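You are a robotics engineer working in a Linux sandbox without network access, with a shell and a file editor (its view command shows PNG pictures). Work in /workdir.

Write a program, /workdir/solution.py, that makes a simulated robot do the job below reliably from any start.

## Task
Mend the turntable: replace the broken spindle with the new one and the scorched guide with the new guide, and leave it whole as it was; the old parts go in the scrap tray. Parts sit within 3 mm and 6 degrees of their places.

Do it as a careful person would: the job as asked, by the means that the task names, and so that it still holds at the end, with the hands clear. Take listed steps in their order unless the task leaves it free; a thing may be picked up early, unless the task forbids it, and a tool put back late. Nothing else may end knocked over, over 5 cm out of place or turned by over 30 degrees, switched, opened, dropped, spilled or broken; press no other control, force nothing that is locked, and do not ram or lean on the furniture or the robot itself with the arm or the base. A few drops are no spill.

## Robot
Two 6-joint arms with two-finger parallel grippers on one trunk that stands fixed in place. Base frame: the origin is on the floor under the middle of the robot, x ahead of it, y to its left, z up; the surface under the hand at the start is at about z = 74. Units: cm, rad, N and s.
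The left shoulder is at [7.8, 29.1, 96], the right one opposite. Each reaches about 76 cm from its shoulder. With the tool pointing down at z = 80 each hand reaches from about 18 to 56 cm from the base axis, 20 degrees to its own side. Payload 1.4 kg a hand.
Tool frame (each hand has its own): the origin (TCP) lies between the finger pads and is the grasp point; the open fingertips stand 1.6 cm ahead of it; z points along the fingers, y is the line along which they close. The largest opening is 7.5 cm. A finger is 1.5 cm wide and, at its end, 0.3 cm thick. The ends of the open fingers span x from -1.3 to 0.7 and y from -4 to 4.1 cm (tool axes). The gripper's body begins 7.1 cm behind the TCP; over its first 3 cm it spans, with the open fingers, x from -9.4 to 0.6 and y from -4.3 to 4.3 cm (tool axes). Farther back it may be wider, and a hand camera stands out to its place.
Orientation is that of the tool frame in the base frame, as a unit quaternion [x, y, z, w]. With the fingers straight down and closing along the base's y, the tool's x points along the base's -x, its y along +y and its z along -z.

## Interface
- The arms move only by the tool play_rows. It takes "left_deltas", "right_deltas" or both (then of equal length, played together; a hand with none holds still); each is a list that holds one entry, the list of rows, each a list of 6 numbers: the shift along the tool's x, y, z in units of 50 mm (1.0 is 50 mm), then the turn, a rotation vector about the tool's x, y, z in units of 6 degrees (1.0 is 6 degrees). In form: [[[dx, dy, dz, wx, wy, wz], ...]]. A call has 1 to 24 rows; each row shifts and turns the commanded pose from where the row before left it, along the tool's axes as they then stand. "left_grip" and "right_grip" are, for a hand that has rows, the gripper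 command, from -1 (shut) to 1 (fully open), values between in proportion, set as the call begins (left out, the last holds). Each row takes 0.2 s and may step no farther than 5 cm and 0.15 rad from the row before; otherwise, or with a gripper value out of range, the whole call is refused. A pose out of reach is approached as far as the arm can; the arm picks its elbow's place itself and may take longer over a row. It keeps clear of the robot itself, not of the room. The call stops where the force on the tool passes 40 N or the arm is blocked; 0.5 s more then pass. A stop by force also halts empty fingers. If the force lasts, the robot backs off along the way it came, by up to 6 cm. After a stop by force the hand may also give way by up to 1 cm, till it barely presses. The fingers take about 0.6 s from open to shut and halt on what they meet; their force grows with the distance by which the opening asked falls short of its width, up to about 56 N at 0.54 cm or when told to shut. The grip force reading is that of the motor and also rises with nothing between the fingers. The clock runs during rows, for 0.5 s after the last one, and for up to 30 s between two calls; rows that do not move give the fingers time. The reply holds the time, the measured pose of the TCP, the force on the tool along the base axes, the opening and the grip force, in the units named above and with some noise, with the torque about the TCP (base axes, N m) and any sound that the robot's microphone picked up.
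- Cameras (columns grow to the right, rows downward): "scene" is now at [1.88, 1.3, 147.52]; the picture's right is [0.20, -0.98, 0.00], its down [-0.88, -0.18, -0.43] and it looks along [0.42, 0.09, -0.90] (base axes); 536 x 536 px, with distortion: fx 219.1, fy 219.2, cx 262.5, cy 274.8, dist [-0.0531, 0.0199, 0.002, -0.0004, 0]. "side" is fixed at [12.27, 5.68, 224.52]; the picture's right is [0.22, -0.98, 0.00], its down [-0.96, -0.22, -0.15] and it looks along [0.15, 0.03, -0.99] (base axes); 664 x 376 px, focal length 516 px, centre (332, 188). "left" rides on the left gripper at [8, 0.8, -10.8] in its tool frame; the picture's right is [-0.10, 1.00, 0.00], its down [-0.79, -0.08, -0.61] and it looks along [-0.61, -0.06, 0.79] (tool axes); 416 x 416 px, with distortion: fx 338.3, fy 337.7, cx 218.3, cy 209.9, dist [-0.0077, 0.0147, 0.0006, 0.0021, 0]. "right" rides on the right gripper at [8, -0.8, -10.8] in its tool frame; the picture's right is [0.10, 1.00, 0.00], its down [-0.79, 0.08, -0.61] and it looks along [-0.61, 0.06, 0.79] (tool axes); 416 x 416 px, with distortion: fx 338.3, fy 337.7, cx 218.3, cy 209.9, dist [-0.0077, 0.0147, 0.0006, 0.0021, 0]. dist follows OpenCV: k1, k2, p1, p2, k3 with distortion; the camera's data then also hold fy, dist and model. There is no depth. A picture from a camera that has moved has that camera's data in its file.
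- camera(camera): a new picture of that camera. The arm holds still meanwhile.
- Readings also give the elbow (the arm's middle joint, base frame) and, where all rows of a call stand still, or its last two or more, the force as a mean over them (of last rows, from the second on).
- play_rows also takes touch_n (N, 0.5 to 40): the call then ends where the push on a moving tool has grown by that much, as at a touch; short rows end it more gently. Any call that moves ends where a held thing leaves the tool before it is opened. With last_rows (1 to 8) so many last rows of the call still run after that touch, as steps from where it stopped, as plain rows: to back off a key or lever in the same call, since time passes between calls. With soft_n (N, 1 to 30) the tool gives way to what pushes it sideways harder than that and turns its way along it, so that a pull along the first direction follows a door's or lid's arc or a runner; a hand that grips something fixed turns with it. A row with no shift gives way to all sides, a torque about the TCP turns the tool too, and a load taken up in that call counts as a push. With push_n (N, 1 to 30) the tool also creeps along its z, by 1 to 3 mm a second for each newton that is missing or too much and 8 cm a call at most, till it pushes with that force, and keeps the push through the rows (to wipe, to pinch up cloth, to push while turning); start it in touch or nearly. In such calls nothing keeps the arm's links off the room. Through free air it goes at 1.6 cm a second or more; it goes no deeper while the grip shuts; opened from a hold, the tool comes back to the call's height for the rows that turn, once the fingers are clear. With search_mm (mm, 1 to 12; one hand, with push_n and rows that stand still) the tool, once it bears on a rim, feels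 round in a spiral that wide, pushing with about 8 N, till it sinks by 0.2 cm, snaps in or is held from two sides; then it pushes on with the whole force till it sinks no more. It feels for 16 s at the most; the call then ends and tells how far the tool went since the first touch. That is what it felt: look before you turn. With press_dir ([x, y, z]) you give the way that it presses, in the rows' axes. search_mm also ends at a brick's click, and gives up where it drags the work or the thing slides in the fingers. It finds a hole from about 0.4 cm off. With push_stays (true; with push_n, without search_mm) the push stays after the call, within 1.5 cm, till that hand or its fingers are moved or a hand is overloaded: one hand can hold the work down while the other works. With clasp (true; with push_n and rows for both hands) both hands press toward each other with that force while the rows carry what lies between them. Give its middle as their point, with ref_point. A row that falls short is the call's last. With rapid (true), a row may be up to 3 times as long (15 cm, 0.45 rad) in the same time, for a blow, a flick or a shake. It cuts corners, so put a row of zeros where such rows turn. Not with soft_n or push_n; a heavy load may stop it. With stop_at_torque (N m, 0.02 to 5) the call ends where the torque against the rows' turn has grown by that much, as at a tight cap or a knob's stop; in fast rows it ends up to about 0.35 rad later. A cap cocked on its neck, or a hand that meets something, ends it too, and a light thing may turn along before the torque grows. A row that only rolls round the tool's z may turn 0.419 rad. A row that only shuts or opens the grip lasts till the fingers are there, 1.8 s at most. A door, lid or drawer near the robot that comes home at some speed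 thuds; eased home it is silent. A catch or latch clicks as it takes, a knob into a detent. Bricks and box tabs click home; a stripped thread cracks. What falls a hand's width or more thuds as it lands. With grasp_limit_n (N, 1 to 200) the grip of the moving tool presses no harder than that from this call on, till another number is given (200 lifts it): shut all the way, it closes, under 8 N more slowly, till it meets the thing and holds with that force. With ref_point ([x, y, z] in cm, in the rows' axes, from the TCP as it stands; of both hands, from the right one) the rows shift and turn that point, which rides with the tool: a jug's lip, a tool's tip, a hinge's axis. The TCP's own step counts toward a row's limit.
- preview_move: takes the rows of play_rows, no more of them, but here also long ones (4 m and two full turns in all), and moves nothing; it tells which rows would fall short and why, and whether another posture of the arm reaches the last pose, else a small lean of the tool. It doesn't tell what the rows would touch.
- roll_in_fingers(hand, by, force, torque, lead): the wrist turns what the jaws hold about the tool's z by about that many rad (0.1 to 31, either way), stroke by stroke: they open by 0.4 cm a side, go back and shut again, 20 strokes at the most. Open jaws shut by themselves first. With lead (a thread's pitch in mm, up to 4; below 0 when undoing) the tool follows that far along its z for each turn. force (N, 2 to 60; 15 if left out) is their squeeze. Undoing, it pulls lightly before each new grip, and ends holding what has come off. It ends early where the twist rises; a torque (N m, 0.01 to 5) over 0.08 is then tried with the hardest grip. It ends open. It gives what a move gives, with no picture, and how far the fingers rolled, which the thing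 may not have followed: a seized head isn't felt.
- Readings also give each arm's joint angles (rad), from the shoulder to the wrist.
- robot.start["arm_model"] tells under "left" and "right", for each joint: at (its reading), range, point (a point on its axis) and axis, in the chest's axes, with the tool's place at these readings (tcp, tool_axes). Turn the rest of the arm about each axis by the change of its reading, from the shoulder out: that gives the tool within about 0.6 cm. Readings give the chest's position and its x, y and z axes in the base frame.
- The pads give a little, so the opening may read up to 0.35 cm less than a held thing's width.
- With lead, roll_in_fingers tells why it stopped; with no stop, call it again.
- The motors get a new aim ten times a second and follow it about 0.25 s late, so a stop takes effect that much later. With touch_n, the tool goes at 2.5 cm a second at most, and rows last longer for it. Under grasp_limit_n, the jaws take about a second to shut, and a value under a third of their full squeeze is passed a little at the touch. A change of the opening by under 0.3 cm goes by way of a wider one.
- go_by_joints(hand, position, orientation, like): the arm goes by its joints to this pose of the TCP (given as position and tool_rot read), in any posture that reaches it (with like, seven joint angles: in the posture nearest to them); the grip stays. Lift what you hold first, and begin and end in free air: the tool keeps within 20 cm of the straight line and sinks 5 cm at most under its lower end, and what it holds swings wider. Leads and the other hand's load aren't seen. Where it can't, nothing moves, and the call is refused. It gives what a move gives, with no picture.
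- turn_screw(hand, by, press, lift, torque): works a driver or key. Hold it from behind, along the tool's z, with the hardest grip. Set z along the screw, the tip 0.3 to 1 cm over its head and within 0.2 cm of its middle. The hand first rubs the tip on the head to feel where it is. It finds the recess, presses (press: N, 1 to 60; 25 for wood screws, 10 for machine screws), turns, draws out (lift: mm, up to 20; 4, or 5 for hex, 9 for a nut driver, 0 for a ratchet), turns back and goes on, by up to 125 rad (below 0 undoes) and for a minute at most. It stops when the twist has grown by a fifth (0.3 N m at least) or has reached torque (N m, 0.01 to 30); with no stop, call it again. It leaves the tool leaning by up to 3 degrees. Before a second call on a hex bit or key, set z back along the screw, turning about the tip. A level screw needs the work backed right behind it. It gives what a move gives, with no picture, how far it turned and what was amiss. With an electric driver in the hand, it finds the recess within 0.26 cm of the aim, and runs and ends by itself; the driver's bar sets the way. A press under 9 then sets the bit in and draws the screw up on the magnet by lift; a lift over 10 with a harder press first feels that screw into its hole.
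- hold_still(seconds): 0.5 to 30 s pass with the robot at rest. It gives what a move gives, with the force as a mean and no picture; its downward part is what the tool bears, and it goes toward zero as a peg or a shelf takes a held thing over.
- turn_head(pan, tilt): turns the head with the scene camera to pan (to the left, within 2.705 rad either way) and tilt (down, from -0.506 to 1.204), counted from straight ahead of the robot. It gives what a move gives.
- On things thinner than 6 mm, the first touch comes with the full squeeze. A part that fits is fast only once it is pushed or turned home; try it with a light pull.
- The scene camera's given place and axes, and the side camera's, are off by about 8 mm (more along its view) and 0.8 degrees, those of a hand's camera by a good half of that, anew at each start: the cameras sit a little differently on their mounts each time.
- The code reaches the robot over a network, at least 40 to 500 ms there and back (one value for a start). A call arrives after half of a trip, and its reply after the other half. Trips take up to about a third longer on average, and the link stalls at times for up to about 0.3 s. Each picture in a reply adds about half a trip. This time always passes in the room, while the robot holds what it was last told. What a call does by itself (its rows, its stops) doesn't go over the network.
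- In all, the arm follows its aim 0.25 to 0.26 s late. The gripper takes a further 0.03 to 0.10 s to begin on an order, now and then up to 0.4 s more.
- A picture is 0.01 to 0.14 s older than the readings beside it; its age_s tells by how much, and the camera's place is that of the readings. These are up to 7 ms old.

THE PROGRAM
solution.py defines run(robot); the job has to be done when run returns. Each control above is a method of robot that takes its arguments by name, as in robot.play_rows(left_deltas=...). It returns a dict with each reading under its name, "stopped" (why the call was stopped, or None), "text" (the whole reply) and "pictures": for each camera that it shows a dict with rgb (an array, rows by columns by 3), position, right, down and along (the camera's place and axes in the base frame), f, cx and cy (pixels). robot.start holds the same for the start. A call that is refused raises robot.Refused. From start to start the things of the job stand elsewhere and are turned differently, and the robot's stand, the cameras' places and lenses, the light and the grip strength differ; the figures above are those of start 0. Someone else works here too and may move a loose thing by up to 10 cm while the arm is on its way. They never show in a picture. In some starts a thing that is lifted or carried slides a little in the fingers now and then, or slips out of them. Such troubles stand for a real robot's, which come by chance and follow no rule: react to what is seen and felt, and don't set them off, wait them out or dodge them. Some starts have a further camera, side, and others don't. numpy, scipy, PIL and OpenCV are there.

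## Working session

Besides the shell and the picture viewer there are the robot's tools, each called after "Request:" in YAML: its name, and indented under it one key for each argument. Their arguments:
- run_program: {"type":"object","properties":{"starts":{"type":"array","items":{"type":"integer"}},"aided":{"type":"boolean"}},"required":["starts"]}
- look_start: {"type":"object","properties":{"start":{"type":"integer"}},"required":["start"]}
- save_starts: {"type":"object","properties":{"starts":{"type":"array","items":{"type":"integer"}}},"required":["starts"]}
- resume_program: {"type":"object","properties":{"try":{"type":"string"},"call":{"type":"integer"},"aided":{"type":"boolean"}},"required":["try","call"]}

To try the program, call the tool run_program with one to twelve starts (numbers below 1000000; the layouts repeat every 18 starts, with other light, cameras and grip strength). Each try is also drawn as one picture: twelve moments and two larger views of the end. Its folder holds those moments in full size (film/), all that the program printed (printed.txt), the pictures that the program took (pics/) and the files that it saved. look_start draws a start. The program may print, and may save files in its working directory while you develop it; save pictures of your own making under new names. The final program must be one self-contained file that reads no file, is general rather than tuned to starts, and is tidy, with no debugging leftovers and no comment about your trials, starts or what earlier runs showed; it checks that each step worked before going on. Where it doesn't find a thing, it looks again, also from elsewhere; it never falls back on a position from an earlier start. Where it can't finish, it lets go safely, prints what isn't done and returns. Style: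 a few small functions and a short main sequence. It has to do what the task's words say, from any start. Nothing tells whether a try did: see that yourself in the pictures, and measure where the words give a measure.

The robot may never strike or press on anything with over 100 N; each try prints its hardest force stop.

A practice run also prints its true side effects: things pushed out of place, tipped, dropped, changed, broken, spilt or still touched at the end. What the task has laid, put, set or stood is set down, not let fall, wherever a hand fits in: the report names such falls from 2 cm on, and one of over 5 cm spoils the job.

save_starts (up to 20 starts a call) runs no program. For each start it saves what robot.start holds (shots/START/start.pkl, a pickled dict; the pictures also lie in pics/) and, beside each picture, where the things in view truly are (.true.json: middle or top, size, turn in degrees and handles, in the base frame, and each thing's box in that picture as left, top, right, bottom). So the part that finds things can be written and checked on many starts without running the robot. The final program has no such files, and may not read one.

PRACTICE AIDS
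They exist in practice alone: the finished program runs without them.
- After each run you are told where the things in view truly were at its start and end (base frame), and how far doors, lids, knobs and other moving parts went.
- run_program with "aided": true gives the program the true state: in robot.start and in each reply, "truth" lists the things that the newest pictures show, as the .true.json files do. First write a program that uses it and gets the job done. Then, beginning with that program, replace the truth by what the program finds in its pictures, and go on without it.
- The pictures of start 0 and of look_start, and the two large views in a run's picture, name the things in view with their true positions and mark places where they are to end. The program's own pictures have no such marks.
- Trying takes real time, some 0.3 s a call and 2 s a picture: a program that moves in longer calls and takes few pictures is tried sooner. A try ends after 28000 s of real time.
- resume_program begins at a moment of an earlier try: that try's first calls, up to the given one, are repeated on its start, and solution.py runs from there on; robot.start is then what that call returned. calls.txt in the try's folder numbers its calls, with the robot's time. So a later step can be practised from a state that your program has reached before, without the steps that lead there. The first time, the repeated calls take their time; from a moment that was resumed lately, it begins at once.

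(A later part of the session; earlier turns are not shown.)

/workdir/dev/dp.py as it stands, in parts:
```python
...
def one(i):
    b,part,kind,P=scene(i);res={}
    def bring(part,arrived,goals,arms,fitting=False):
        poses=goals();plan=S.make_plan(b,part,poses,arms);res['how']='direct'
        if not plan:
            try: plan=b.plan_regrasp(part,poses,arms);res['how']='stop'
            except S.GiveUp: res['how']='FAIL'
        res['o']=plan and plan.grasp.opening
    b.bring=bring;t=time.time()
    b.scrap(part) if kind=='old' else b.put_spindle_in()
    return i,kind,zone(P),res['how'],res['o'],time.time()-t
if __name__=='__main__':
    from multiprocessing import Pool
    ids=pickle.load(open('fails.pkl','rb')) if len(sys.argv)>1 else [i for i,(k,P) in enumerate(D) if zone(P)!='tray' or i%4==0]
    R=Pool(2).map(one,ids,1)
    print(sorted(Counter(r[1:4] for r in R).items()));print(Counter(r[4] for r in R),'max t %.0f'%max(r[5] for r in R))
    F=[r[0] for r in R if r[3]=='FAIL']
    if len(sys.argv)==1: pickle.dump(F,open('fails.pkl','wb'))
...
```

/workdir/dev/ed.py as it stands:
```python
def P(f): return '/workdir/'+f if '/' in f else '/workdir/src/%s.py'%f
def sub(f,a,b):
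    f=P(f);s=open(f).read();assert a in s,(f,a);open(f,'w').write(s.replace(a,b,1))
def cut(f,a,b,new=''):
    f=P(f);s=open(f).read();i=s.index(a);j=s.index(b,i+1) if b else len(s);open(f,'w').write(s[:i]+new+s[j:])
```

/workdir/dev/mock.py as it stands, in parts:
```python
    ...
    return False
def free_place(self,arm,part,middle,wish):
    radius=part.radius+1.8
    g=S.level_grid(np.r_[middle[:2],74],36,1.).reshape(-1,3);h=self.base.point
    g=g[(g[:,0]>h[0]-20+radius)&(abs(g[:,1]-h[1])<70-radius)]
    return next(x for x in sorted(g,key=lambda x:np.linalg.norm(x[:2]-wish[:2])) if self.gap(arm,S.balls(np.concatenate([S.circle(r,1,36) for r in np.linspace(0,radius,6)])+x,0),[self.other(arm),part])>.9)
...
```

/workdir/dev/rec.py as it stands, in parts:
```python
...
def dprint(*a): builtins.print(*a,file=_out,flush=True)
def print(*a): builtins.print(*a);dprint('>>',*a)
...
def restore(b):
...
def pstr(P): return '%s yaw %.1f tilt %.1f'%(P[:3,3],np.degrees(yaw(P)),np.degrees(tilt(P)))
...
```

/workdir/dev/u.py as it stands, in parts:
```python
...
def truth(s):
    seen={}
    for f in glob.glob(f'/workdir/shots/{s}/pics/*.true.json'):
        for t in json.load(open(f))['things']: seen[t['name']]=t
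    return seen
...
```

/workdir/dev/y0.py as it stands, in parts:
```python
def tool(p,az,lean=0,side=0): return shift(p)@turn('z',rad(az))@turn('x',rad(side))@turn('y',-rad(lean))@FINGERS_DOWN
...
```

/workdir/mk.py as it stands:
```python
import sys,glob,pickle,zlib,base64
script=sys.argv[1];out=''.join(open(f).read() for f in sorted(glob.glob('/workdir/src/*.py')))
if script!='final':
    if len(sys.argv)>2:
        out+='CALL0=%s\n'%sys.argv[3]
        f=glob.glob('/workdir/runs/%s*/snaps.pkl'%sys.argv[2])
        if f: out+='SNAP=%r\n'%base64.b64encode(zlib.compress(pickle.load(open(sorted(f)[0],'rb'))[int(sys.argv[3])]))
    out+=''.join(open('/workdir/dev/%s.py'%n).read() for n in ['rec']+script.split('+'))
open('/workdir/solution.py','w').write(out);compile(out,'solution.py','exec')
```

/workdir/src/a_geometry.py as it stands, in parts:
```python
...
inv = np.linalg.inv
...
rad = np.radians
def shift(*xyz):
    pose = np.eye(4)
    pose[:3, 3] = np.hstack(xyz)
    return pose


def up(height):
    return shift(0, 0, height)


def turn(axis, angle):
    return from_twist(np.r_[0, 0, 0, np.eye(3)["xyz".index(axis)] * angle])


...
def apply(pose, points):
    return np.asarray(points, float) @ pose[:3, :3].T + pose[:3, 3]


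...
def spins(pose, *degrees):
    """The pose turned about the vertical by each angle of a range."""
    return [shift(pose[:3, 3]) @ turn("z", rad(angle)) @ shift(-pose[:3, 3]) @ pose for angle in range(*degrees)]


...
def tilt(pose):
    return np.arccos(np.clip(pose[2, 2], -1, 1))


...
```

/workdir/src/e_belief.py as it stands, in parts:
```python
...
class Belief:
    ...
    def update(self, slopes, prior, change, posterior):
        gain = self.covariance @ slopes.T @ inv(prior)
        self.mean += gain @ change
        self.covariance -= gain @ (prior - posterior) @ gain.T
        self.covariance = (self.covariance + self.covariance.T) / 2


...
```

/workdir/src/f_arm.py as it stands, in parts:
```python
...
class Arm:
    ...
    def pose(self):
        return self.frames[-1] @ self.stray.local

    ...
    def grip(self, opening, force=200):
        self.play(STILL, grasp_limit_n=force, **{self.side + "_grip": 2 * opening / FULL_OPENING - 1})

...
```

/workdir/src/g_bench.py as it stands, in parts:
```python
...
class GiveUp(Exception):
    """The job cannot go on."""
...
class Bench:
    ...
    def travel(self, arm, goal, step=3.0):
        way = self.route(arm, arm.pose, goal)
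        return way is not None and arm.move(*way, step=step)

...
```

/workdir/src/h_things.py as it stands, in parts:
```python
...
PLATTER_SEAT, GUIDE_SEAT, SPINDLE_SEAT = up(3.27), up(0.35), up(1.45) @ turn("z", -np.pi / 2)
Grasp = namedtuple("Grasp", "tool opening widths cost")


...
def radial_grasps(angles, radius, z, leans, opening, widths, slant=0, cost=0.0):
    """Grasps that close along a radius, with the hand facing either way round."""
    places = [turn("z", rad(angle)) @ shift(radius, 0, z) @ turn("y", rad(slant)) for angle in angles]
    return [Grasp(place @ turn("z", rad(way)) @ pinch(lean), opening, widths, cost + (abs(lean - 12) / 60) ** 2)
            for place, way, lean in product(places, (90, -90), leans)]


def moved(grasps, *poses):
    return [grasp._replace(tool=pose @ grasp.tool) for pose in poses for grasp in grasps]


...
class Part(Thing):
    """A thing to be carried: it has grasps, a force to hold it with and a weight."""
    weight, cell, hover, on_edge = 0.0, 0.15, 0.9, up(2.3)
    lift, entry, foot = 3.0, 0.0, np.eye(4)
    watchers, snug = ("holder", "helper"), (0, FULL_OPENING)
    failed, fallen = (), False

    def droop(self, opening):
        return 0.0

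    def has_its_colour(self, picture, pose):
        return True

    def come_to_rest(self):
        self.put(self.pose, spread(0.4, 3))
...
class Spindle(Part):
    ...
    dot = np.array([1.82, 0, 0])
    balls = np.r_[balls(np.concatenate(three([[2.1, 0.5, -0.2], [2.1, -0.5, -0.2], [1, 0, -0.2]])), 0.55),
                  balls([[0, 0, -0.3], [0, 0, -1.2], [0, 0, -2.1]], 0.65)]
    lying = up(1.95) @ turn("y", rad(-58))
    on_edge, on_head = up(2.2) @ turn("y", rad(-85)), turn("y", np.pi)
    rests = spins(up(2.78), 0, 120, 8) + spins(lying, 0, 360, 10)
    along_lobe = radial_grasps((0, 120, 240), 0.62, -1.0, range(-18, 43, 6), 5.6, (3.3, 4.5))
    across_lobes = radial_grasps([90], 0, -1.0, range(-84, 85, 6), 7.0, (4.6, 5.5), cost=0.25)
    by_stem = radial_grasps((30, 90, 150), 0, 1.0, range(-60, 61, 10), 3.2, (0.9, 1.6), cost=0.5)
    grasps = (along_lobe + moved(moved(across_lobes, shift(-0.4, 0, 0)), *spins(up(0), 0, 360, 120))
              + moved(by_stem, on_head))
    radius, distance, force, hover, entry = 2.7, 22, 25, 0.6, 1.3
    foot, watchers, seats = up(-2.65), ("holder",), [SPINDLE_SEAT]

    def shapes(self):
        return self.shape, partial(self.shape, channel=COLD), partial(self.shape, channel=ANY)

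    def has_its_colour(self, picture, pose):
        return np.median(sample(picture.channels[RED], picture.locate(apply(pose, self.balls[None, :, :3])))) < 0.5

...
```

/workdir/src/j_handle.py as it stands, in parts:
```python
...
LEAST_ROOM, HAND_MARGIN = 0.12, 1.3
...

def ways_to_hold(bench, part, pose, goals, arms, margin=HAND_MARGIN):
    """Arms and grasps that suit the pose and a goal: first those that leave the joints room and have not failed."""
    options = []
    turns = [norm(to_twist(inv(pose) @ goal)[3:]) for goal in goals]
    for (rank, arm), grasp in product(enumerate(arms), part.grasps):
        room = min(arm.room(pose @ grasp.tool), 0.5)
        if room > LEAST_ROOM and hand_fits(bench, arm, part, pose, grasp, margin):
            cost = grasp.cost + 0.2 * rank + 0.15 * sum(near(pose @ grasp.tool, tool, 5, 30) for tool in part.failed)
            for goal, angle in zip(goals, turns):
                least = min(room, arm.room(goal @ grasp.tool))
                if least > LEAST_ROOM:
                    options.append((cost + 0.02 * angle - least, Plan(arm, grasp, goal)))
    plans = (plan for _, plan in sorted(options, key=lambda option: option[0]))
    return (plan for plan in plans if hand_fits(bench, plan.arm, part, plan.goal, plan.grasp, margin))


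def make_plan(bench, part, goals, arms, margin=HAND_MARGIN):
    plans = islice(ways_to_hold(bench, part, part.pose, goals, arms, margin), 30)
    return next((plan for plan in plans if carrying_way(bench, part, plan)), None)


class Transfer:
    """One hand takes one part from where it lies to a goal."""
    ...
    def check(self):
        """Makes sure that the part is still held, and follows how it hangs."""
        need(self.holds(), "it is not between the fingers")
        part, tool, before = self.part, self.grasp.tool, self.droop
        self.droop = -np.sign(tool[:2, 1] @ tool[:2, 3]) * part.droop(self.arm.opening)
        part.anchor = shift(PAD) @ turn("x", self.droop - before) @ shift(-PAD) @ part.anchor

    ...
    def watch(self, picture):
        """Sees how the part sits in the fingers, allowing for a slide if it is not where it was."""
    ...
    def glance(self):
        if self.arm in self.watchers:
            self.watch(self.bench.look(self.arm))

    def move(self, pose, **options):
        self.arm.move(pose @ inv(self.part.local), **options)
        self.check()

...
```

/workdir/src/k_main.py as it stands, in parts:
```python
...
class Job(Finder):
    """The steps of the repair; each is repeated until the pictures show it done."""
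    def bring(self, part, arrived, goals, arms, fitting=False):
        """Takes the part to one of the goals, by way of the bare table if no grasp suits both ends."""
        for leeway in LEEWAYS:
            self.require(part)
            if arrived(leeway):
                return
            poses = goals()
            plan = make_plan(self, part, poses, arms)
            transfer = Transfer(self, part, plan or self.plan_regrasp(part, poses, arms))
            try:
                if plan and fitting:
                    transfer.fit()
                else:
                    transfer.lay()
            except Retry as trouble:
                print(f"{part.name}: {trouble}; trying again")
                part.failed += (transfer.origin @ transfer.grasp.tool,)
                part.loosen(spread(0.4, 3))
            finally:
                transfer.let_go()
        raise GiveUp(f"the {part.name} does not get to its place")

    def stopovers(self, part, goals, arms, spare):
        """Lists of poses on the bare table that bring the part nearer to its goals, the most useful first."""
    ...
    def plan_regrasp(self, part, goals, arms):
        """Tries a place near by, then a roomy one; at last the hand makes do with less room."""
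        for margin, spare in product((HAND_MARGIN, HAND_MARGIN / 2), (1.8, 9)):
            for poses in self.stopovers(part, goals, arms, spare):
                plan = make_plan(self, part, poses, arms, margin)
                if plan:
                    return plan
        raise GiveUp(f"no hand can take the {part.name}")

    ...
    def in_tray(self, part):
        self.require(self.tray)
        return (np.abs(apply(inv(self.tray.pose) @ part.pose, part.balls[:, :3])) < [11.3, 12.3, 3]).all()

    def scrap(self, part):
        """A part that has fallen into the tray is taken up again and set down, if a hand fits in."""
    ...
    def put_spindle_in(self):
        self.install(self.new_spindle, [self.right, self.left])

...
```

```bash
cd /workdir/dev && python - <<'EOF'
from ed import *
sub('dev/mock.py',"def free_place(self,arm,part,middle,wish):\n    radius=part.radius+1.8","S.is_sure=lambda m:True\ndef free_place(self,arm,part,middle,wish,spare=1.8):\n    radius=part.radius+spare")
EOF
(time timeout 560 python mock.py > o1.txt) 2>&1 | grep real; cut -c1-200 o1.txt | head -20
```

```text
real	2m16.735s
1 29s calls 184 pics 63 rows 1484 | gp:l o2 0.52/38 0.58/38 | bs:r o6 0.54/24 1.10/24 | ns:r o6 0.37/24 0.34/24 | sg:r o2 0.55/12 1.03/12 | ng:l o2 0.93/12 0.91/12 v80 | gp:l o2 0.59/38 0.52/38 v103 |
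2 10s calls 185 pics 63 rows 1410 | gp:l o2 0.68/32 0.80/32 | bs:r o6 0.54/24 0.78/24 | ns:r o6 0.63/24 0.54/24 | sg:r o2 0.57/12 0.91/12 | ng:l o2 1.06/12 0.74/12 v80 | gp:l o2 0.81/32 0.68/32 v100 |
3 11s calls 185 pics 63 rows 1436 | gp:l o2 0.50/32 0.77/32 | bs:r o6 0.62/18 1.09/18 | ns:r o6 0.63/18 0.62/18 | sg:r o2 0.59/12 1.04/12 | ng:l o2 0.52/12 0.56/12 v79 | gp:l o2 0.77/32 0.50/32 v101 |
4 10s calls 183 pics 63 rows 1360 | gp:l o2 0.93/32 1.00/32 | bs:r o6 0.59/12 0.50/12 | ns:r o6 0.62/12 0.59/12 | sg:r o2 0.55/12 0.81/12 | ng:l o2 1.02/24 0.63/24 v63 | gp:l o2 1.00/32 0.93/32 v101 |
5 12s calls 206 pics 70 rows 1521 | gp:l o2 0.92/32 0.99/32 | bs:r o6 0.88/12 0.99/12 | ns:r o7 0.75/30 0.57/30 | sg:r o2 0.82/12 0.88/12 | ng:l o2 0.62/12 0.89/12 v79 | gp:l o2 0.99/32 0.92/32 v103 |
6 11s calls 185 pics 63 rows 1439 | gp:l o2 0.71/32 0.97/32 | bs:r o6 0.71/12 0.92/12 | ns:r o6 0.51/6 0.43/6 | sg:r o2 0.58/12 1.03/12 | ng:l o2 0.99/12 0.76/12 v78 | gp:l o2 0.98/32 0.71/32 v101 | e
7 11s calls 190 pics 63 rows 1520 | gp:l o2 0.61/32 0.70/32 | bs:r o6 0.49/30 1.14/30 | ns:r o6 0.48/36 0.40/36 | sg:r o2 0.52/24 1.06/24 | ng:l o2 0.53/12 0.82/12 v79 | gp:l o2 0.72/32 0.61/32 v103 |
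8 12s calls 185 pics 63 rows 1481 | gp:l o2 0.65/32 0.49/32 | bs:r o6 0.90/12 1.02/12 | ns:r o6 0.38/12 0.90/12 | sg:r o2 0.86/12 1.12/12 | ng:l o2 1.09/12 0.74/12 v79 | gp:l o2 0.48/32 0.65/32 v101 |
9 10s calls 182 pics 63 rows 1361 | gp:l o2 0.82/32 0.99/32 | bs:r o6 0.80/12 0.86/12 | ns:r o6 0.70/12 0.80/12 | sg:r o2 0.75/12 1.01/12 | ng:l o2 1.10/12 0.64/12 v74 | gp:l o2 0.99/32 0.82/32 v100 |
10 26s calls 221 pics 73 rows 1640 | gp:l o2 0.56/32 0.52/32 | bs:r o6 0.62/42 0.85/42 | ns:r o7 0.87/4 0.95/4 | ns:r o7 0.51/40 0.62/18 | ns:r o6 0.40/36 0.40/36 | sg:r o2 0.55/36 1.14/36 | ng:l o2 0
11 11s calls 184 pics 63 rows 1419 | gp:l o2 0.60/32 0.75/32 | bs:r o6 0.59/24 1.05/24 | ns:r o6 0.59/24 0.59/24 | sg:r o2 0.56/12 1.03/12 | ng:l o2 0.52/12 0.78/12 v79 | gp:l o2 0.75/32 0.60/32 v102 
12 10s calls 183 pics 63 rows 1376 | gp:l o2 0.93/32 0.96/32 | bs:r o6 0.59/12 0.50/12 | ns:r o6 0.54/12 0.59/12 | sg:r o2 0.55/12 0.81/12 | ng:l o2 0.97/24 0.63/24 v63 | gp:l o2 0.95/32 0.93/32 v101 
13 11s calls 187 pics 63 rows 1457 | gp:l o2 0.60/32 0.53/32 | bs:r o6 0.59/24 1.05/24 | ns:r o6 0.51/24 0.46/24 | sg:r o2 0.56/12 1.03/12 | ng:l o2 0.63/12 0.72/12 v79 | gp:l o2 0.54/32 0.60/32 v102 
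14 12s calls 188 pics 63 rows 1496 | gp:l o2 0.50/32 0.88/32 | bs:r o6 0.62/18 1.09/18 | ns:l o6 0.49/18 0.34/18 | sg:r o2 0.59/12 1.04/12 | ng:l o2 0.52/12 0.66/12 v79 | gp:l o2 0.88/32 0.50/32 v101 
15 10s calls 185 pics 63 rows 1444 | gp:l o2 0.68/32 0.84/32 | bs:r o6 0.54/24 0.78/24 | ns:r o6 0.30/18 0.25/18 | sg:r o2 0.57/12 0.91/12 | ng:l o2 0.74/12 0.74/12 v80 | gp:l o2 0.85/32 0.68/32 v100 
16 11s calls 187 pics 63 rows 1489 | gp:l o2 0.76/32 0.67/32 | bs:r o6 0.54/24 1.10/24 | ns:l o6 0.64/24 0.94/24 | sg:r o2 0.55/12 1.03/12 | ng:l o2 1.06/12 0.91/12 v80 | gp:l o2 0.68/32 0.76/32 v103 
17 36s calls 187 pics 63 rows 1491 | gp:l o2 0.61/32 0.80/32 | bs:r o6 0.49/30 1.14/30 | ns:l o6 0.69/12 0.87/12 | sg:r o2 0.52/24 1.06/24 | ng:l o2 1.04/12 0.96/12 v80 | gp:l o2 0.81/32 0.61/32 v103 
18 10s calls 187 pics 63 rows 1461 | gp:l o2 0.72/32 0.54/32 | bs:r o6 0.58/18 1.11/18 | ns:r o7 0.55/24 0.41/24 | sg:r o2 0.60/12 0.96/12 | ng:l o2 0.93/12 0.98/12 v80 | gp:l o2 0.55/32 0.72/32 v102 
```

```bash
cd /workdir/dev && cat > e.py <<'EOF'
from ed import *
sub('h_things','''Grasp = namedtuple("Grasp", "tool opening widths cost")
''','''MAKESHIFT_COST = 3.0
Grasp = namedtuple("Grasp", "tool opening widths cost")
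''')
sub('h_things','''    """A thing to be carried: it has grasps, a force to hold it with and a weight."""
''','''    """A thing to be carried: it has grasps, makeshift ones that let it turn, a force to hold it with and a weight."""
''')
sub('h_things','''    failed, fallen = (), False
''','''    makeshifts, failed, fallen = [], (), False
''')
sub('h_things','''    by_stem = radial_grasps((30, 90, 150), 0, 1.0, range(-60, 61, 10), 3.2, (0.9, 1.6), cost=0.5)
    grasps = (along_lobe + moved(moved(across_lobes, shift(-0.4, 0, 0)), *spins(up(0), 0, 360, 120))
              + moved(by_stem, on_head))
''','''    by_stem = radial_grasps(range(0, 180, 30), 0, 1.0, range(-60, 61, 10), 3.2, (0.9, 1.6), cost=0.5)
    by_lobe = moved(radial_grasps([0], 0, -0.5, range(-45, 61, 15), 2.2, (0.1, 1.6), cost=MAKESHIFT_COST),
                    *(shift(1.9, 0, -0.22) @ turn("y", angle) for angle in rad([90, 70, 110, 50])))
    thirds = spins(up(0), 0, 360, 120)
    grasps = along_lobe + moved(moved(across_lobes, shift(-0.4, 0, 0)), *thirds) + moved(by_stem, on_head)
    makeshifts = moved(by_lobe, *thirds)
''')
sub('j_handle','''def ways_to_hold(bench, part, pose, goals, arms, margin=HAND_MARGIN):
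    """Arms and grasps that suit the pose and a goal: first those that leave the joints room and have not failed."""
    options = []
''','''def ways_to_hold(bench, part, pose, goals, arms, cramped=False):
    """Arms and grasps that suit the pose and a goal: first those that leave the joints room and have not failed."""
    grasps, margin = (part.grasps + part.makeshifts, HAND_MARGIN / 2) if cramped else (part.grasps, HAND_MARGIN)
    options = []
''')
sub('j_handle','product(enumerate(arms), part.grasps)','product(enumerate(arms), grasps)')
sub('j_handle','''def make_plan(bench, part, goals, arms, margin=HAND_MARGIN):
    plans = islice(ways_to_hold(bench, part, part.pose, goals, arms, margin), 30)''','''def make_plan(bench, part, goals, arms, cramped=False):
    plans = islice(ways_to_hold(bench, part, part.pose, goals, arms, cramped), 30)''')
sub('j_handle','''        if self.arm in self.watchers:
            self.watch(''','''        if self.arm in self.watchers and self.grasp.cost < MAKESHIFT_COST:
            self.watch(''')
sub('k_main','''            plan = make_plan(self, part, poses, arms)
''','''            plan = make_plan(self, part, poses, arms)
            if not plan and not fitting:
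                plan = make_plan(self, part, poses, arms, cramped=True)
''')
cut('k_main','''        """Tries a place near by, then a roomy one;''','''        raise GiveUp(f"no hand can take''','''        """Tries a place near by, then a roomy one; at last the hand makes do with less room or a makeshift grasp."""
        for cramped, spare in product((False, True), (1.8, 9)):
            if any(ways_to_hold(self, part, part.pose, [part.pose], arms, cramped)):
                for poses in self.stopovers(part, goals, arms, spare):
                    plan = make_plan(self, part, poses, arms, cramped)
                    if plan:
                        return plan
''')
EOF
python e.py && python - <<'EOF'
from ed import *
sub('dev/dp.py',"    b.bring=bring;t=time.time()\n    b.scrap(part) if kind=='old' else b.put_spindle_in()","""    b.bring=bring;t=time.time()
    import signal
    def al(*a): raise TimeoutError
    signal.signal(signal.SIGALRM,al);signal.alarm(45)
    try: b.scrap(part) if kind=='old' else b.put_spindle_in()
    except TimeoutError: res.update(how='SLOW',o=None)
    signal.alarm(0)""")
sub('dev/dp.py',"if r[3]=='FAIL']","if r[3] in ('FAIL','SLOW')]")
EOF
time timeout 570 python dp.py fails
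```

```text
[(('new', 'gap', 'stop'), 4), (('new', 'table', 'FAIL'), 2), (('new', 'table', 'stop'), 27), (('old', 'base', 'stop'), 1), (('old', 'gap', 'FAIL'), 4), (('old', 'gap', 'stop'), 18)]
Counter({2.2: 47, None: 6, 3.2: 3}) max t 24
2 old (43, -2) [  8.3 -16.9  -3.6] axis [-0.4  0.5 -0.8]
42 old (48, 3) [  1.1 -17.5  -2.5] axis [-0.5 -0.6  0.6]
72 old (48, 13) [  5.1 -17.   -2.6] axis [0.3 0.6 0.8]
148 old (43, -7) [  0.  -17.   -2.5] axis [-0.3  0.5  0.8]
155 new (33, -2) [ -5.7 -20.   -3.2] axis [ 0.9 -0.2 -0.4]
298 new (33, -2) [-19.6 -18.6  -3. ] axis [-0.2  0.8  0.6]
real	3m38.133s
user	7m12.103s
sys	0m0.256s
```

```bash
cd /workdir && cat > dev/z4.py <<'EOF'
_carry=Transfer.carry;DROP={'rng':None,'n':{}}
def carry_(self,pose):
    arm,part=self.arm,self.part
    if DROP['rng'] is None: DROP['rng']=np.random.default_rng(int(arm.robot.start['pictures']['left']['rgb'].astype(int).sum()))
    rng=DROP["rng"];key=part.name
    if 'spindle' in key and not DROP['n'].get(key) and not SNAP:
        DROP['n'][key]=1
        spot=[rng.uniform(0,9),rng.uniform(-17.8,-17),3.6] if key[0]=='b' else [rng.uniform(-9,-3),rng.uniform(-19,-17.5),3.6]
        target=shift(apply(self.bench.base.pose,spot)-part.point)@part.pose
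        if any(self.bench.travel(arm,target@turn('z',rad(a))@inv(part.local),2.0) for a in (0,-20,20)):
            dprint('>> DEVDROP',part.name,np.array(spot))
            arm.grip(min(7.4,arm.opening+2.5));arm.move(arm.pose@up(-1.5));arm.grip(0);self.check()
    _carry(self,pose)
Transfer.carry=carry_
_ti=Transfer.__init__
def ti(self,b,part,plan):
    _ti(self,b,part,plan);T=self.arm.robot.truth.get(part.name,{})
    if 'spindle' in part.name: dprint('>> PLAN',len(self.arm.robot.log)-1,part.name,self.arm.side,'open',plan.grasp.opening,'slant %.0f'%np.degrees(np.arccos(abs(plan.grasp.tool[2,1]))),pstr(inv(b.base.pose)@part.pose),'TRUE',T.get('centre'),T.get('tilt'),'->',apply(inv(b.base.pose),plan.goal[:3,3]).round(0),'%.0f'%np.degrees(tilt(plan.goal)))
Transfer.__init__=ti
def main(r):
    b=Job(r);steps=[b.survey,b.set_platter_aside,b.find_old_guide,b.replace_spindle]
    b.stage=0;restore(b)
    for i in range(b.stage,len(steps)):
        b.stage=i;dprint('=====',steps[i].__name__,len(r.log)-1);steps[i]()
    print('spindle replaced',b.in_tray(b.old_spindle),b.snapped)
EOF
python mk.py z4 && echo ok
```

```text
ok
```

Request:
run_program:
  starts: [310011,310002,310004,310007,310010]
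  aided: true

```text
start 310011: the program ran to its end; ended at 532 s after 285 calls; force stops 0; side effects: tt scrap was pushed out of place; picture: runs/090_start310011/film.png
truly, at the start (base frame, cm): new guide middle [50.5, 33.9, 74.7], turned -65.0 degrees; glass platter middle [48.0, 3.0, 81.1], turned -90.0 degrees; new spindle middle [36.1, -31.6, 75.4], turned 5.0 degrees; scrap top [54.5, -29.0, 74.4], turned -90.0 degrees; drilled block middle [36.5, -22.0, 74.8], turned -90.0 degrees; third new guide wheel middle [42.6, 34.6, 74.7], turned to -0.0 degrees (shut 0.0, open 360.0); scrap tray middle [54.5, -29.0, 75.5], turned -90.0 degrees; second new guide wheel middle [55.2, 40.4, 74.7], turned to -0.0 degrees (shut 0.0, open 360.0)
truly, at the end (base frame, cm): new guide middle [50.5, 33.9, 74.7], turned -65.0 degrees; glass platter middle [48.0, 55.2, 75.2], turned -89.0 degrees; new spindle middle [48.0, 2.8, 79.0], turned -89.0 degrees; broken spindle middle [59.0, -43.5, 75.8], turned 66.0 degrees; scorched guide middle [48.1, 3.0, 79.2], turned -40.0 degrees; scrap top [58.3, -43.5, 74.4], turned -87.0 degrees; scrap tray middle [58.3, -43.5, 75.5], turned -87.0 degrees; second new guide wheel middle [55.2, 40.4, 74.7], turned to -0.0 degrees (shut 0.0, open 360.0); drilled block middle [36.5, -22.0, 74.8], turned -90.0 degrees; first scorched guide wheel middle [54.2, -2.2, 79.2], turned to -1.0 degrees (shut 0.0, open 360.0)
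truly, parts that move: third new guide wheel turns from 0 (shut) to 360 (open) degrees: -0 at the start, -0 to -0 on the way, -0 at the end; second new guide wheel turns from 0 (shut) to 360 (open) degrees: -0 at the start, -0 to -0 on the way, -0 at the end; first new guide wheel turns from 0 (shut) to 360 (open) degrees: -0 at the start, -0 to -0 on the way, -0 at the end; third scorched guide wheel turns from 0 (shut) to 360 (open) degrees: -4.4 at the start, -4.4 to -4.4 on the way, -4.4 at the end; first scorched guide wheel turns from 0 (shut) to 360 (open) degrees: -1 at the start, -1 to -1 on the way, -1 at the end; second scorched guide wheel turns from 0 (shut) to 360 (open) degrees: 4.4 at the start, 4.4 to 4.4 on the way, 4.4 at the end
broken spindle: it is not between the fingers; trying again
new spindle: it is not between the fingers; trying again
spindle replaced True True

start 310002: the program ran to its end; ended at 363 s after 153 calls; force stops 0; side effects: none; picture: runs/090_start310002/film.png
truly, at the start (base frame, cm): new guide middle [44.3, 31.7, 74.7], turned -80.0 degrees; glass platter middle [43.0, -2.0, 81.1], turned -90.0 degrees; new spindle middle [24.8, -23.4, 75.4], turned 97.0 degrees; scrap top [49.5, -34.0, 74.4], turned -90.0 degrees; drilled block middle [31.5, -27.0, 74.8], turned -90.0 degrees; first new guide wheel middle [45.7, 23.8, 74.7], turned to 0.0 degrees (shut 0.0, open 360.0); scrap tray middle [49.5, -34.0, 75.5], turned -90.0 degrees
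truly, at the end (base frame, cm): new guide middle [44.3, 31.7, 74.7], turned -80.0 degrees; glass platter middle [40.3, 53.7, 75.2], turned -58.0 degrees; new spindle middle [24.8, -23.4, 75.4], turned 97.0 degrees; broken spindle middle [43.5, -20.0, 75.5], turned -125.0 degrees; scorched guide middle [43.0, -2.1, 79.2], turned -40.0 degrees; scrap top [49.5, -34.0, 74.4], turned -90.0 degrees; drilled block middle [31.5, -27.0, 74.8], turned -90.0 degrees; scrap tray middle [49.5, -34.0, 75.5], turned -90.0 degrees; second new guide wheel middle [50.4, 36.9, 74.7], turned to -0.0 degrees (shut 0.0, open 360.0); third scorched guide wheel middle [35.5, -4.8, 79.2], turned to -17.0 degrees (shut 0.0, open 360.0)
truly, parts that move: first new guide wheel turns from 0 (shut) to 360 (open) degrees: 0 at the start, 0 to 0 on the way, 0 at the end; third new guide wheel turns from 0 (shut) to 360 (open) degrees: -0 at the start, -0 to -0 on the way, -0 at the end; second new guide wheel turns from 0 (shut) to 360 (open) degrees: -0 at the start, -0 to -0 on the way, -0 at the end; third scorched guide wheel turns from 0 (shut) to 360 (open) degrees: -17 at the start, -17 to -17 on the way, -17 at the end; first scorched guide wheel turns from 0 (shut) to 360 (open) degrees: 1.6 at the start, 1.6 to 1.6 on the way, 1.6 at the end; second scorched guide wheel turns from 0 (shut) to 360 (open) degrees: 1.5 at the start, 1.5 to 1.5 on the way, 1.5 at the end
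broken spindle: it is not between the fingers; trying again
broken spindle: it has been moved; trying again
broken spindle: it has been moved; trying again
EXC GiveUp('no hand can take the broken spindle')

start 310004: the program ran to its end; ended at 1505 s after 584 calls; force stops 0; side effects: none; picture: runs/090_start310004/film.png
truly, at the start (base frame, cm): new guide middle [44.6, 26.1, 74.7], turned -39.0 degrees; glass platter middle [38.0, -7.0, 81.1], turned -90.0 degrees; new spindle middle [25.4, -26.6, 75.4], turned -170.0 degrees; scrap top [44.5, -39.0, 74.4], turned -90.0 degrees; drilled block middle [26.5, -32.0, 74.8], turned -90.0 degrees; third new guide wheel middle [37.2, 23.2, 74.7], turned to -0.0 degrees (shut 0.0, open 360.0); scrap tray middle [44.5, -39.0, 75.5], turned -90.0 degrees; first new guide wheel middle [50.8, 21.0, 74.7], turned to 0.0 degrees (shut 0.0, open 360.0)
truly, at the end (base frame, cm): new guide middle [44.6, 26.1, 74.7], turned -39.0 degrees; glass platter middle [37.3, 47.0, 75.2], turned -69.0 degrees; new spindle middle [37.1, -24.2, 75.6], turned 90.0 degrees; broken spindle middle [43.6, -24.5, 76.4], turned 88.0 degrees; scorched guide middle [37.9, -7.0, 79.2], turned -40.0 degrees; scrap top [44.5, -39.0, 74.4], turned -90.0 degrees; drilled block middle [26.5, -32.0, 74.8], turned -90.0 degrees; scrap tray middle [44.5, -39.0, 75.5], turned -90.0 degrees; third new guide wheel middle [37.2, 23.2, 74.7], turned to -0.0 degrees (shut 0.0, open 360.0); third scorched guide wheel middle [30.4, -9.8, 79.2], turned to 0.8 degrees (shut 0.0, open 360.0); first new guide wheel middle [50.8, 21.0, 74.7], turned to 0.0 degrees (shut 0.0, open 360.0); leaflet middle [70.1, -1.4, 87.3], turned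 -92.0 degrees
truly, parts that move: third new guide wheel turns from 0 (shut) to 360 (open) degrees: -0 at the start, -0 to -0 on the way, -0 at the end; first new guide wheel turns from 0 (shut) to 360 (open) degrees: 0 at the start, 0 to 0 on the way, 0 at the end; second new guide wheel turns from 0 (shut) to 360 (open) degrees: -0 at the start, -0 to -0 on the way, -0 at the end; third scorched guide wheel turns from 0 (shut) to 360 (open) degrees: 0.8 at the start, 0.8 to 0.8 on the way, 0.8 at the end; first scorched guide wheel turns from 0 (shut) to 360 (open) degrees: -0.3 at the start, -0.3 to -0.3 on the way, -0.3 at the end; second scorched guide wheel turns from 0 (shut) to 360 (open) degrees: -13.9 at the start, -13.9 to -13.9 on the way, -13.9 at the end
broken spindle: it is not between the fingers; trying again
broken spindle: it has been moved; trying again
broken spindle: it has been moved; trying again
broken spindle: it has been moved; trying again
broken spindle: it is not between the fingers; trying again
broken spindle: it has been moved; trying again
broken spindle: it is not between the fingers; trying again
broken spindle: it is not between the fingers; trying again
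broken spindle: it has been moved; trying again
broken spindle: it is not between the fingers; trying again
broken spindle: it has been moved; trying again
broken spindle: it is not between the fingers; trying again
new spindle: it is not between the fingers; trying again
EXC GiveUp('the new spindle is not to be seen')

start 310007: the program ran to its end; ended at 237 s after 121 calls; force stops 0; side effects: none; picture: runs/090_start310007/film.png
truly, at the start (base frame, cm): new guide middle [34.9, 40.6, 74.7], turned -69.0 degrees; glass platter middle [43.0, 8.0, 81.1], turned -90.0 degrees; new spindle middle [30.0, -24.4, 75.4], turned 149.0 degrees; scrap top [49.5, -24.0, 74.4], turned -90.0 degrees; drilled block middle [33.0, -22.6, 74.8], turned -101.0 degrees; first new guide wheel middle [37.8, 33.2, 74.7], turned to 0.0 degrees (shut 0.0, open 360.0); scrap tray middle [49.5, -24.0, 75.5], turned -90.0 degrees
truly, at the end (base frame, cm): new guide middle [34.9, 40.6, 74.7], turned -69.0 degrees; glass platter middle [43.0, 61.2, 75.2], turned -59.0 degrees; new spindle middle [30.0, -24.4, 75.4], turned 149.0 degrees; broken spindle middle [43.1, -8.7, 75.6], turned 150.0 degrees; scorched guide middle [42.9, 7.9, 79.2], turned -40.0 degrees; scrap top [49.5, -24.0, 74.4], turned -90.0 degrees; second new guide wheel middle [39.9, 46.9, 74.7], turned to -0.0 degrees (shut 0.0, open 360.0); drilled block middle [33.0, -22.6, 74.8], turned -101.0 degrees; scrap tray middle [49.5, -24.0, 75.5], turned -90.0 degrees; first scorched guide wheel middle [49.0, 2.7, 79.2], turned to -1.3 degrees (shut 0.0, open 360.0); third scorched guide wheel middle [35.4, 5.2, 79.2], turned to -12.8 degrees (shut 0.0, open 360.0)
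truly, parts that move: first new guide wheel turns from 0 (shut) to 360 (open) degrees: 0 at the start, 0 to 0 on the way, 0 at the end; third new guide wheel turns from 0 (shut) to 360 (open) degrees: -0 at the start, -0 to -0 on the way, -0 at the end; second new guide wheel turns from 0 (shut) to 360 (open) degrees: -0 at the start, -0 to -0 on the way, -0 at the end; third scorched guide wheel turns from 0 (shut) to 360 (open) degrees: -12.8 at the start, -12.8 to -12.8 on the way, -12.8 at the end; first scorched guide wheel turns from 0 (shut) to 360 (open) degrees: -1.3 at the start, -1.3 to -1.3 on the way, -1.3 at the end; second scorched guide wheel turns from 0 (shut) to 360 (open) degrees: -3.9 at the start, -3.9 to -3.9 on the way, -3.9 at the end
broken spindle: it is not between the fingers; trying again
EXC GiveUp('no hand can take the broken spindle')

start 310010: the program ran to its end; ended at 772 s after 329 calls; force stops 0; side effects: tt scrap was pushed out of place; picture: runs/090_start310010/film.png
truly, at the start (base frame, cm): new guide middle [41.1, 33.1, 74.7], turned -84.0 degrees; glass platter middle [43.0, 3.0, 81.1], turned -90.0 degrees; new spindle middle [29.4, -15.5, 75.4], turned 115.0 degrees; scrap top [49.5, -29.0, 74.4], turned -90.0 degrees; first new guide wheel middle [41.9, 25.2, 74.7], turned to -0.0 degrees (shut 0.0, open 360.0); drilled block middle [31.5, -22.0, 74.8], turned -90.0 degrees; third new guide wheel middle [33.8, 36.4, 74.7], turned to -0.0 degrees (shut 0.0, open 360.0); second new guide wheel middle [47.6, 37.8, 74.7], turned to -0.0 degrees (shut 0.0, open 360.0); scrap tray middle [49.5, -29.0, 75.5], turned -90.0 degrees
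truly, at the end (base frame, cm): new guide middle [41.1, 33.1, 74.7], turned -84.0 degrees; glass platter middle [42.8, 54.8, 75.2], turned -89.0 degrees; new spindle middle [43.0, 2.8, 79.0], turned -90.0 degrees; broken spindle middle [47.8, -39.4, 75.9], turned -88.0 degrees; scorched guide middle [42.8, 3.0, 79.2], turned -40.0 degrees; scrap top [47.1, -38.8, 74.4], turned -61.0 degrees; second new guide wheel middle [47.6, 37.8, 74.7], turned to -0.0 degrees (shut 0.0, open 360.0); drilled block middle [31.5, -22.0, 74.8], turned -90.0 degrees; scrap tray middle [47.1, -38.8, 75.5], turned -61.0 degrees; first scorched guide wheel middle [48.9, -2.2, 79.2], turned to 3.9 degrees (shut 0.0, open 360.0); third scorched guide wheel middle [35.3, 0.3, 79.2], turned to 7.9 degrees (shut 0.0, open 360.0)
truly, parts that move: first new guide wheel turns from 0 (shut) to 360 (open) degrees: -0 at the start, -0 to -0 on the way, -0 at the end; third new guide wheel turns from 0 (shut) to 360 (open) degrees: -0 at the start, -0 to -0 on the way, -0 at the end; second new guide wheel turns from 0 (shut) to 360 (open) degrees: -0 at the start, -0 to -0 on the way, -0 at the end; third scorched guide wheel turns from 0 (shut) to 360 (open) degrees: 7.9 at the start, 7.9 to 7.9 on the way, 7.9 at the end; first scorched guide wheel turns from 0 (shut) to 360 (open) degrees: 3.9 at the start, 3.9 to 3.9 on the way, 3.9 at the end; second scorched guide wheel turns from 0 (shut) to 360 (open) degrees: -12.3 at the start, -12.3 to -12.3 on the way, -12.3 at the end
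broken spindle: it is not between the fingers; trying again
new spindle: it is not between the fingers; trying again
spindle replaced True True
```

```bash
cd /workdir && cp dev/final_088.py solution.py; for s in 310011 310002 310007 310010; do echo "## $s"; grep ">>" runs/090_start$s/dbg.txt | grep -v "trying again" | cut -c4-175; done; awk '/DEVDROP broken/,/DEVDROP new/' runs/090_start310011/dbg.txt | grep -A22 "PLAN" | head -26 | cut -c1-150
```

```text
## 310011
PLAN 83 broken spindle right open 5.6 slant 90 [0.1  0.05 1.45] yaw -90.2 tilt 0.0 TRUE [48.3, 2.8, 79.0] 0 -> [  7. -32.  -2.] 0
DEVDROP broken spindle [  2.08 -17.3    3.6 ]
PLAN 109 broken spindle right open 2.2 slant 40 [  2.78 -16.67  -2.84] yaw -69.1 tilt 57.1 TRUE [51.5, -14.9, 75.5] 56 -> [  7. -32.  -3.] 57
PLAN 166 broken spindle right open 3.2 slant 90 [  8.88 -30.06  -4.62] yaw 101.4 tilt 178.9 TRUE [57.2, -27.1, 75.4] 180 -> [ 11. -47.  -4.] 179
PLAN 198 new spindle right open 5.6 slant 90 [-12.23 -34.57  -2.16] yaw 4.8 tilt 0.3 TRUE [36.1, -31.6, 75.4] 0 -> [0. 0. 1.] 0
DEVDROP new spindle [ -6.22 -17.95   3.6 ]
PLAN 221 new spindle right open 5.6 slant 90 [ -6.4  -17.64  -2.19] yaw 1.6 tilt 0.2 TRUE [41.9, -14.8, 75.4] 0 -> [0. 0. 1.] 0
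spindle replaced True True
## 310002
PLAN 77 broken spindle right open 5.6 slant 90 [0.1  0.08 1.44] yaw -90.3 tilt 0.0 TRUE [43.3, -2.2, 79.0] 0 -> [  7. -32.  -2.] 0
DEVDROP broken spindle [  2.05 -17.18   3.6 ]
PLAN 114 broken spindle right open 2.2 slant 0 [  1.08 -16.85  -2.68] yaw -128.6 tilt 55.5 TRUE [43.5, -20.0, 75.5] 56 -> [  7. -32.  -3.] 55
PLAN 144 broken spindle right open 2.2 slant 40 [  1.61 -17.72  -2.9 ] yaw -129.8 tilt 62.6 TRUE [43.5, -20.0, 75.5] 56 -> [  7. -32.  -3.] 62
EXC GiveUp('no hand can take the broken spindle')
## 310007
PLAN 82 broken spindle right open 5.6 slant 90 [0.08 0.06 1.44] yaw -90.3 tilt 0.1 TRUE [43.3, 7.8, 79.0] 0 -> [  7. -32.  -2.] 0
DEVDROP broken spindle [  2.3  -17.13   3.6 ]
EXC GiveUp('no hand can take the broken spindle')
## 310010
PLAN 81 broken spindle right open 5.6 slant 90 [0.1  0.08 1.44] yaw -89.8 tilt 0.0 TRUE [43.3, 2.8, 79.0] 0 -> [  7. -32.  -2.] 0
DEVDROP broken spindle [  3.56 -17.15   3.6 ]
PLAN 112 broken spindle right open 2.2 slant 0 [  3.08 -16.78  -2.53] yaw -113.8 tilt 56.1 TRUE [45.9, -14.9, 75.5] 56 -> [  7. -32.  -3.] 56
PLAN 136 new spindle right open 5.6 slant 90 [-13.67 -18.64  -2.13] yaw 115.2 tilt 0.2 TRUE [29.4, -15.5, 75.4] 0 -> [0. 0. 1.] 0
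DEVDROP new spindle [ -4.3  -17.54   3.6 ]
PLAN 241 new spindle right open 7.0 slant 90 [ -2.78 -16.23  -2.67] yaw 147.1 tilt 53.6 TRUE [40.0, -14.3, 75.3] 53 -> [-12. -34.  -3.] 54
PLAN 268 new spindle right open 5.6 slant 90 [-11.42 -32.11  -2.41] yaw 148.7 tilt 58.4 TRUE [31.4, -30.0, 75.2] 57 -> [-14. -33.  -2.] 0
PLAN 293 new spindle right open 5.6 slant 90 [-13.55 -32.88  -2.05] yaw 13.6 tilt 0.6 TRUE [29.9, -29.9, 75.4] 0 -> [-0. -0.  1.] 0
spindle replaced True True
>> PLAN 109 broken spindle right open 2.2 slant 40 [  2.78 -16.67  -2.84] yaw -69.1 tilt 57.1 TRUE [51.5, -14.9, 75.5] 56 -> [  7. -32.  -3.] 57
#111 t223 r to [ 49.1 -15.2  82.9] err [-0.15 -0.02 -0.11] [ 0.1  0.2 -0.2] trim 5 Fz 0.4 w 2.24   
   pic 113 r broken spindle NO 0.42/28 chi 1 [ 50.31 -14.13  76.15] yaw -69.6 tilt 57.1  TRUE [51.5, -14.9, 75.5] -71.0 56
   pic 113 r broken spindle OK* 0.88/59 chi 3 [ 50.23 -14.23  76.23] yaw -69.5 tilt 56.9  TRUE [51.5, -14.9, 75.5] -71.0 56
#114 t227 r to [ 49.8 -15.3  80.4] err [0.03 0.1  0.18] [ 0.  -0.1  0.4] trim 6 Fz 0.0 w 2.24   
#115 t229 r to [ 49.8 -15.3  80.4] err [-0.03  0.01  0.09] [-0. -0.  0.] trim 6 Fz -0.2 w 2.24   
   pic 117 r broken spindle NO 0.38/26 chi 3 [ 50.23 -14.23  76.23] yaw -69.5 tilt 56.9  TRUE [51.5, -14.9, 75.5] -71.0 56
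   pic 117 r broken spindle OK* 0.85/58 chi 3 [ 50.17 -14.27  76.33] yaw -69.6 tilt 57.1  TRUE [51.5, -14.9, 75.5] -71.0 56
#118 t232 r to [ 50.3 -15.4  78.8] err [0.   0.09 0.07] [0.1 0.1 0. ] trim 7 Fz 0.1 w 2.24   
#120 t237 r to [ 50.4 -15.3  82.4] err [-0.14  0.07 -0.32] [0.1 0.2 0.2] trim 5 Fz 0.0 w 0.43   
#121 t240 r to [ 54.6 -30.2  82.5] err [0.01 0.14 0.15] [ 0.2  0.  -0.1] trim 6 Fz -0.3 w 0.43   
#122 t243 r to [ 55.1 -30.2  80.7] err [-0.03 -0.    0.26] [0.  0.2 0.2] trim 12 Fz 1.1 w 0.43   
#123 t246 r to [ 54.5 -30.3  79.3] err [0.49 0.02 1.37] [ 0.1 -1.7  0. ] trim 12 Fz 6.4 w 0.43 1.0  
#124 t248 r to [ 55.  -30.2  80.6] err [0.14 0.02 0.29] [ 0.1 -0.3  0. ] trim 7 Fz 1.7 w 0.43 0  
#126 t253 r to [ 53.8 -30.2  86.9] err [-0.02 -0.05 -0.3 ] [-0.   0.3  0. ] trim 7 Fz -1.6 w 2.24   
#127 t255 r to [ 52.4 -28.5  86.4] err [ 0.18 -0.13  0.14] [-0.4 -0.4  0.5] trim 8 Fz 0.1 w 2.24   
   pic 129 r broken spindle NO 0.31/22 chi 13 [ 54.73 -29.25  77.5 ] yaw -69.9 tilt 57.3  TRUE [57.2, -27.1, 75.4] 66.0 180
   pic 129 r broken spindle OK* 0.70/76 chi 2 [ 56.79 -27.6   76.58] yaw 177.8 tilt 55.0  TRUE [57.2, -27.1, 75.4] 66.0 180
   pic 131 r broken spindle NO 0.50/53 chi 1 [ 56.79 -27.6   76.58] yaw 177.8 tilt 55.0  TRUE [57.2, -27.1, 75.4] 66.0 180
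   pic 131 r broken spindle OK* 0.75/81 chi 2 [ 56.85 -27.62  76.52] yaw 177.7 tilt 55.4  TRUE [57.2, -27.1, 75.4] 66.0 180
#132 t271 r to [ 55.8 -29.5  85.6] err [-0.2  -0.43 -0.58] [-0.1  1.  -0.7] trim 11 Fz -0.4 w 2.24   
   pic 134 r broken spindle NO 0.10/8 chi 6 [ 56.85 -27.62  76.52] yaw 177.7 tilt 55.4  TRUE [57.2, -27.1, 75.4] 66.0 180
#136 t279 r to [ 54.9 -24.5  85.1] err [ 0.24 -0.04  0.56] [ 0.3 -0.7 -0. ] trim 13 Fz 1.6 w 2.24   
--
>> PLAN 166 broken spindle right open 3.2 slant 90 [  8.88 -30.06  -4.62] yaw 101.4 tilt 178.9 TRUE [57.2, -27.1, 75.4] 180 -> [ 11. -47.  -4.] 179
#168 t340 r to [ 55.  -25.4  80.8] err [-0.12 -0.19 -0.11] [ 0.3  0.  -0.1] trim 6 Fz -0.5 w 3.24   
```

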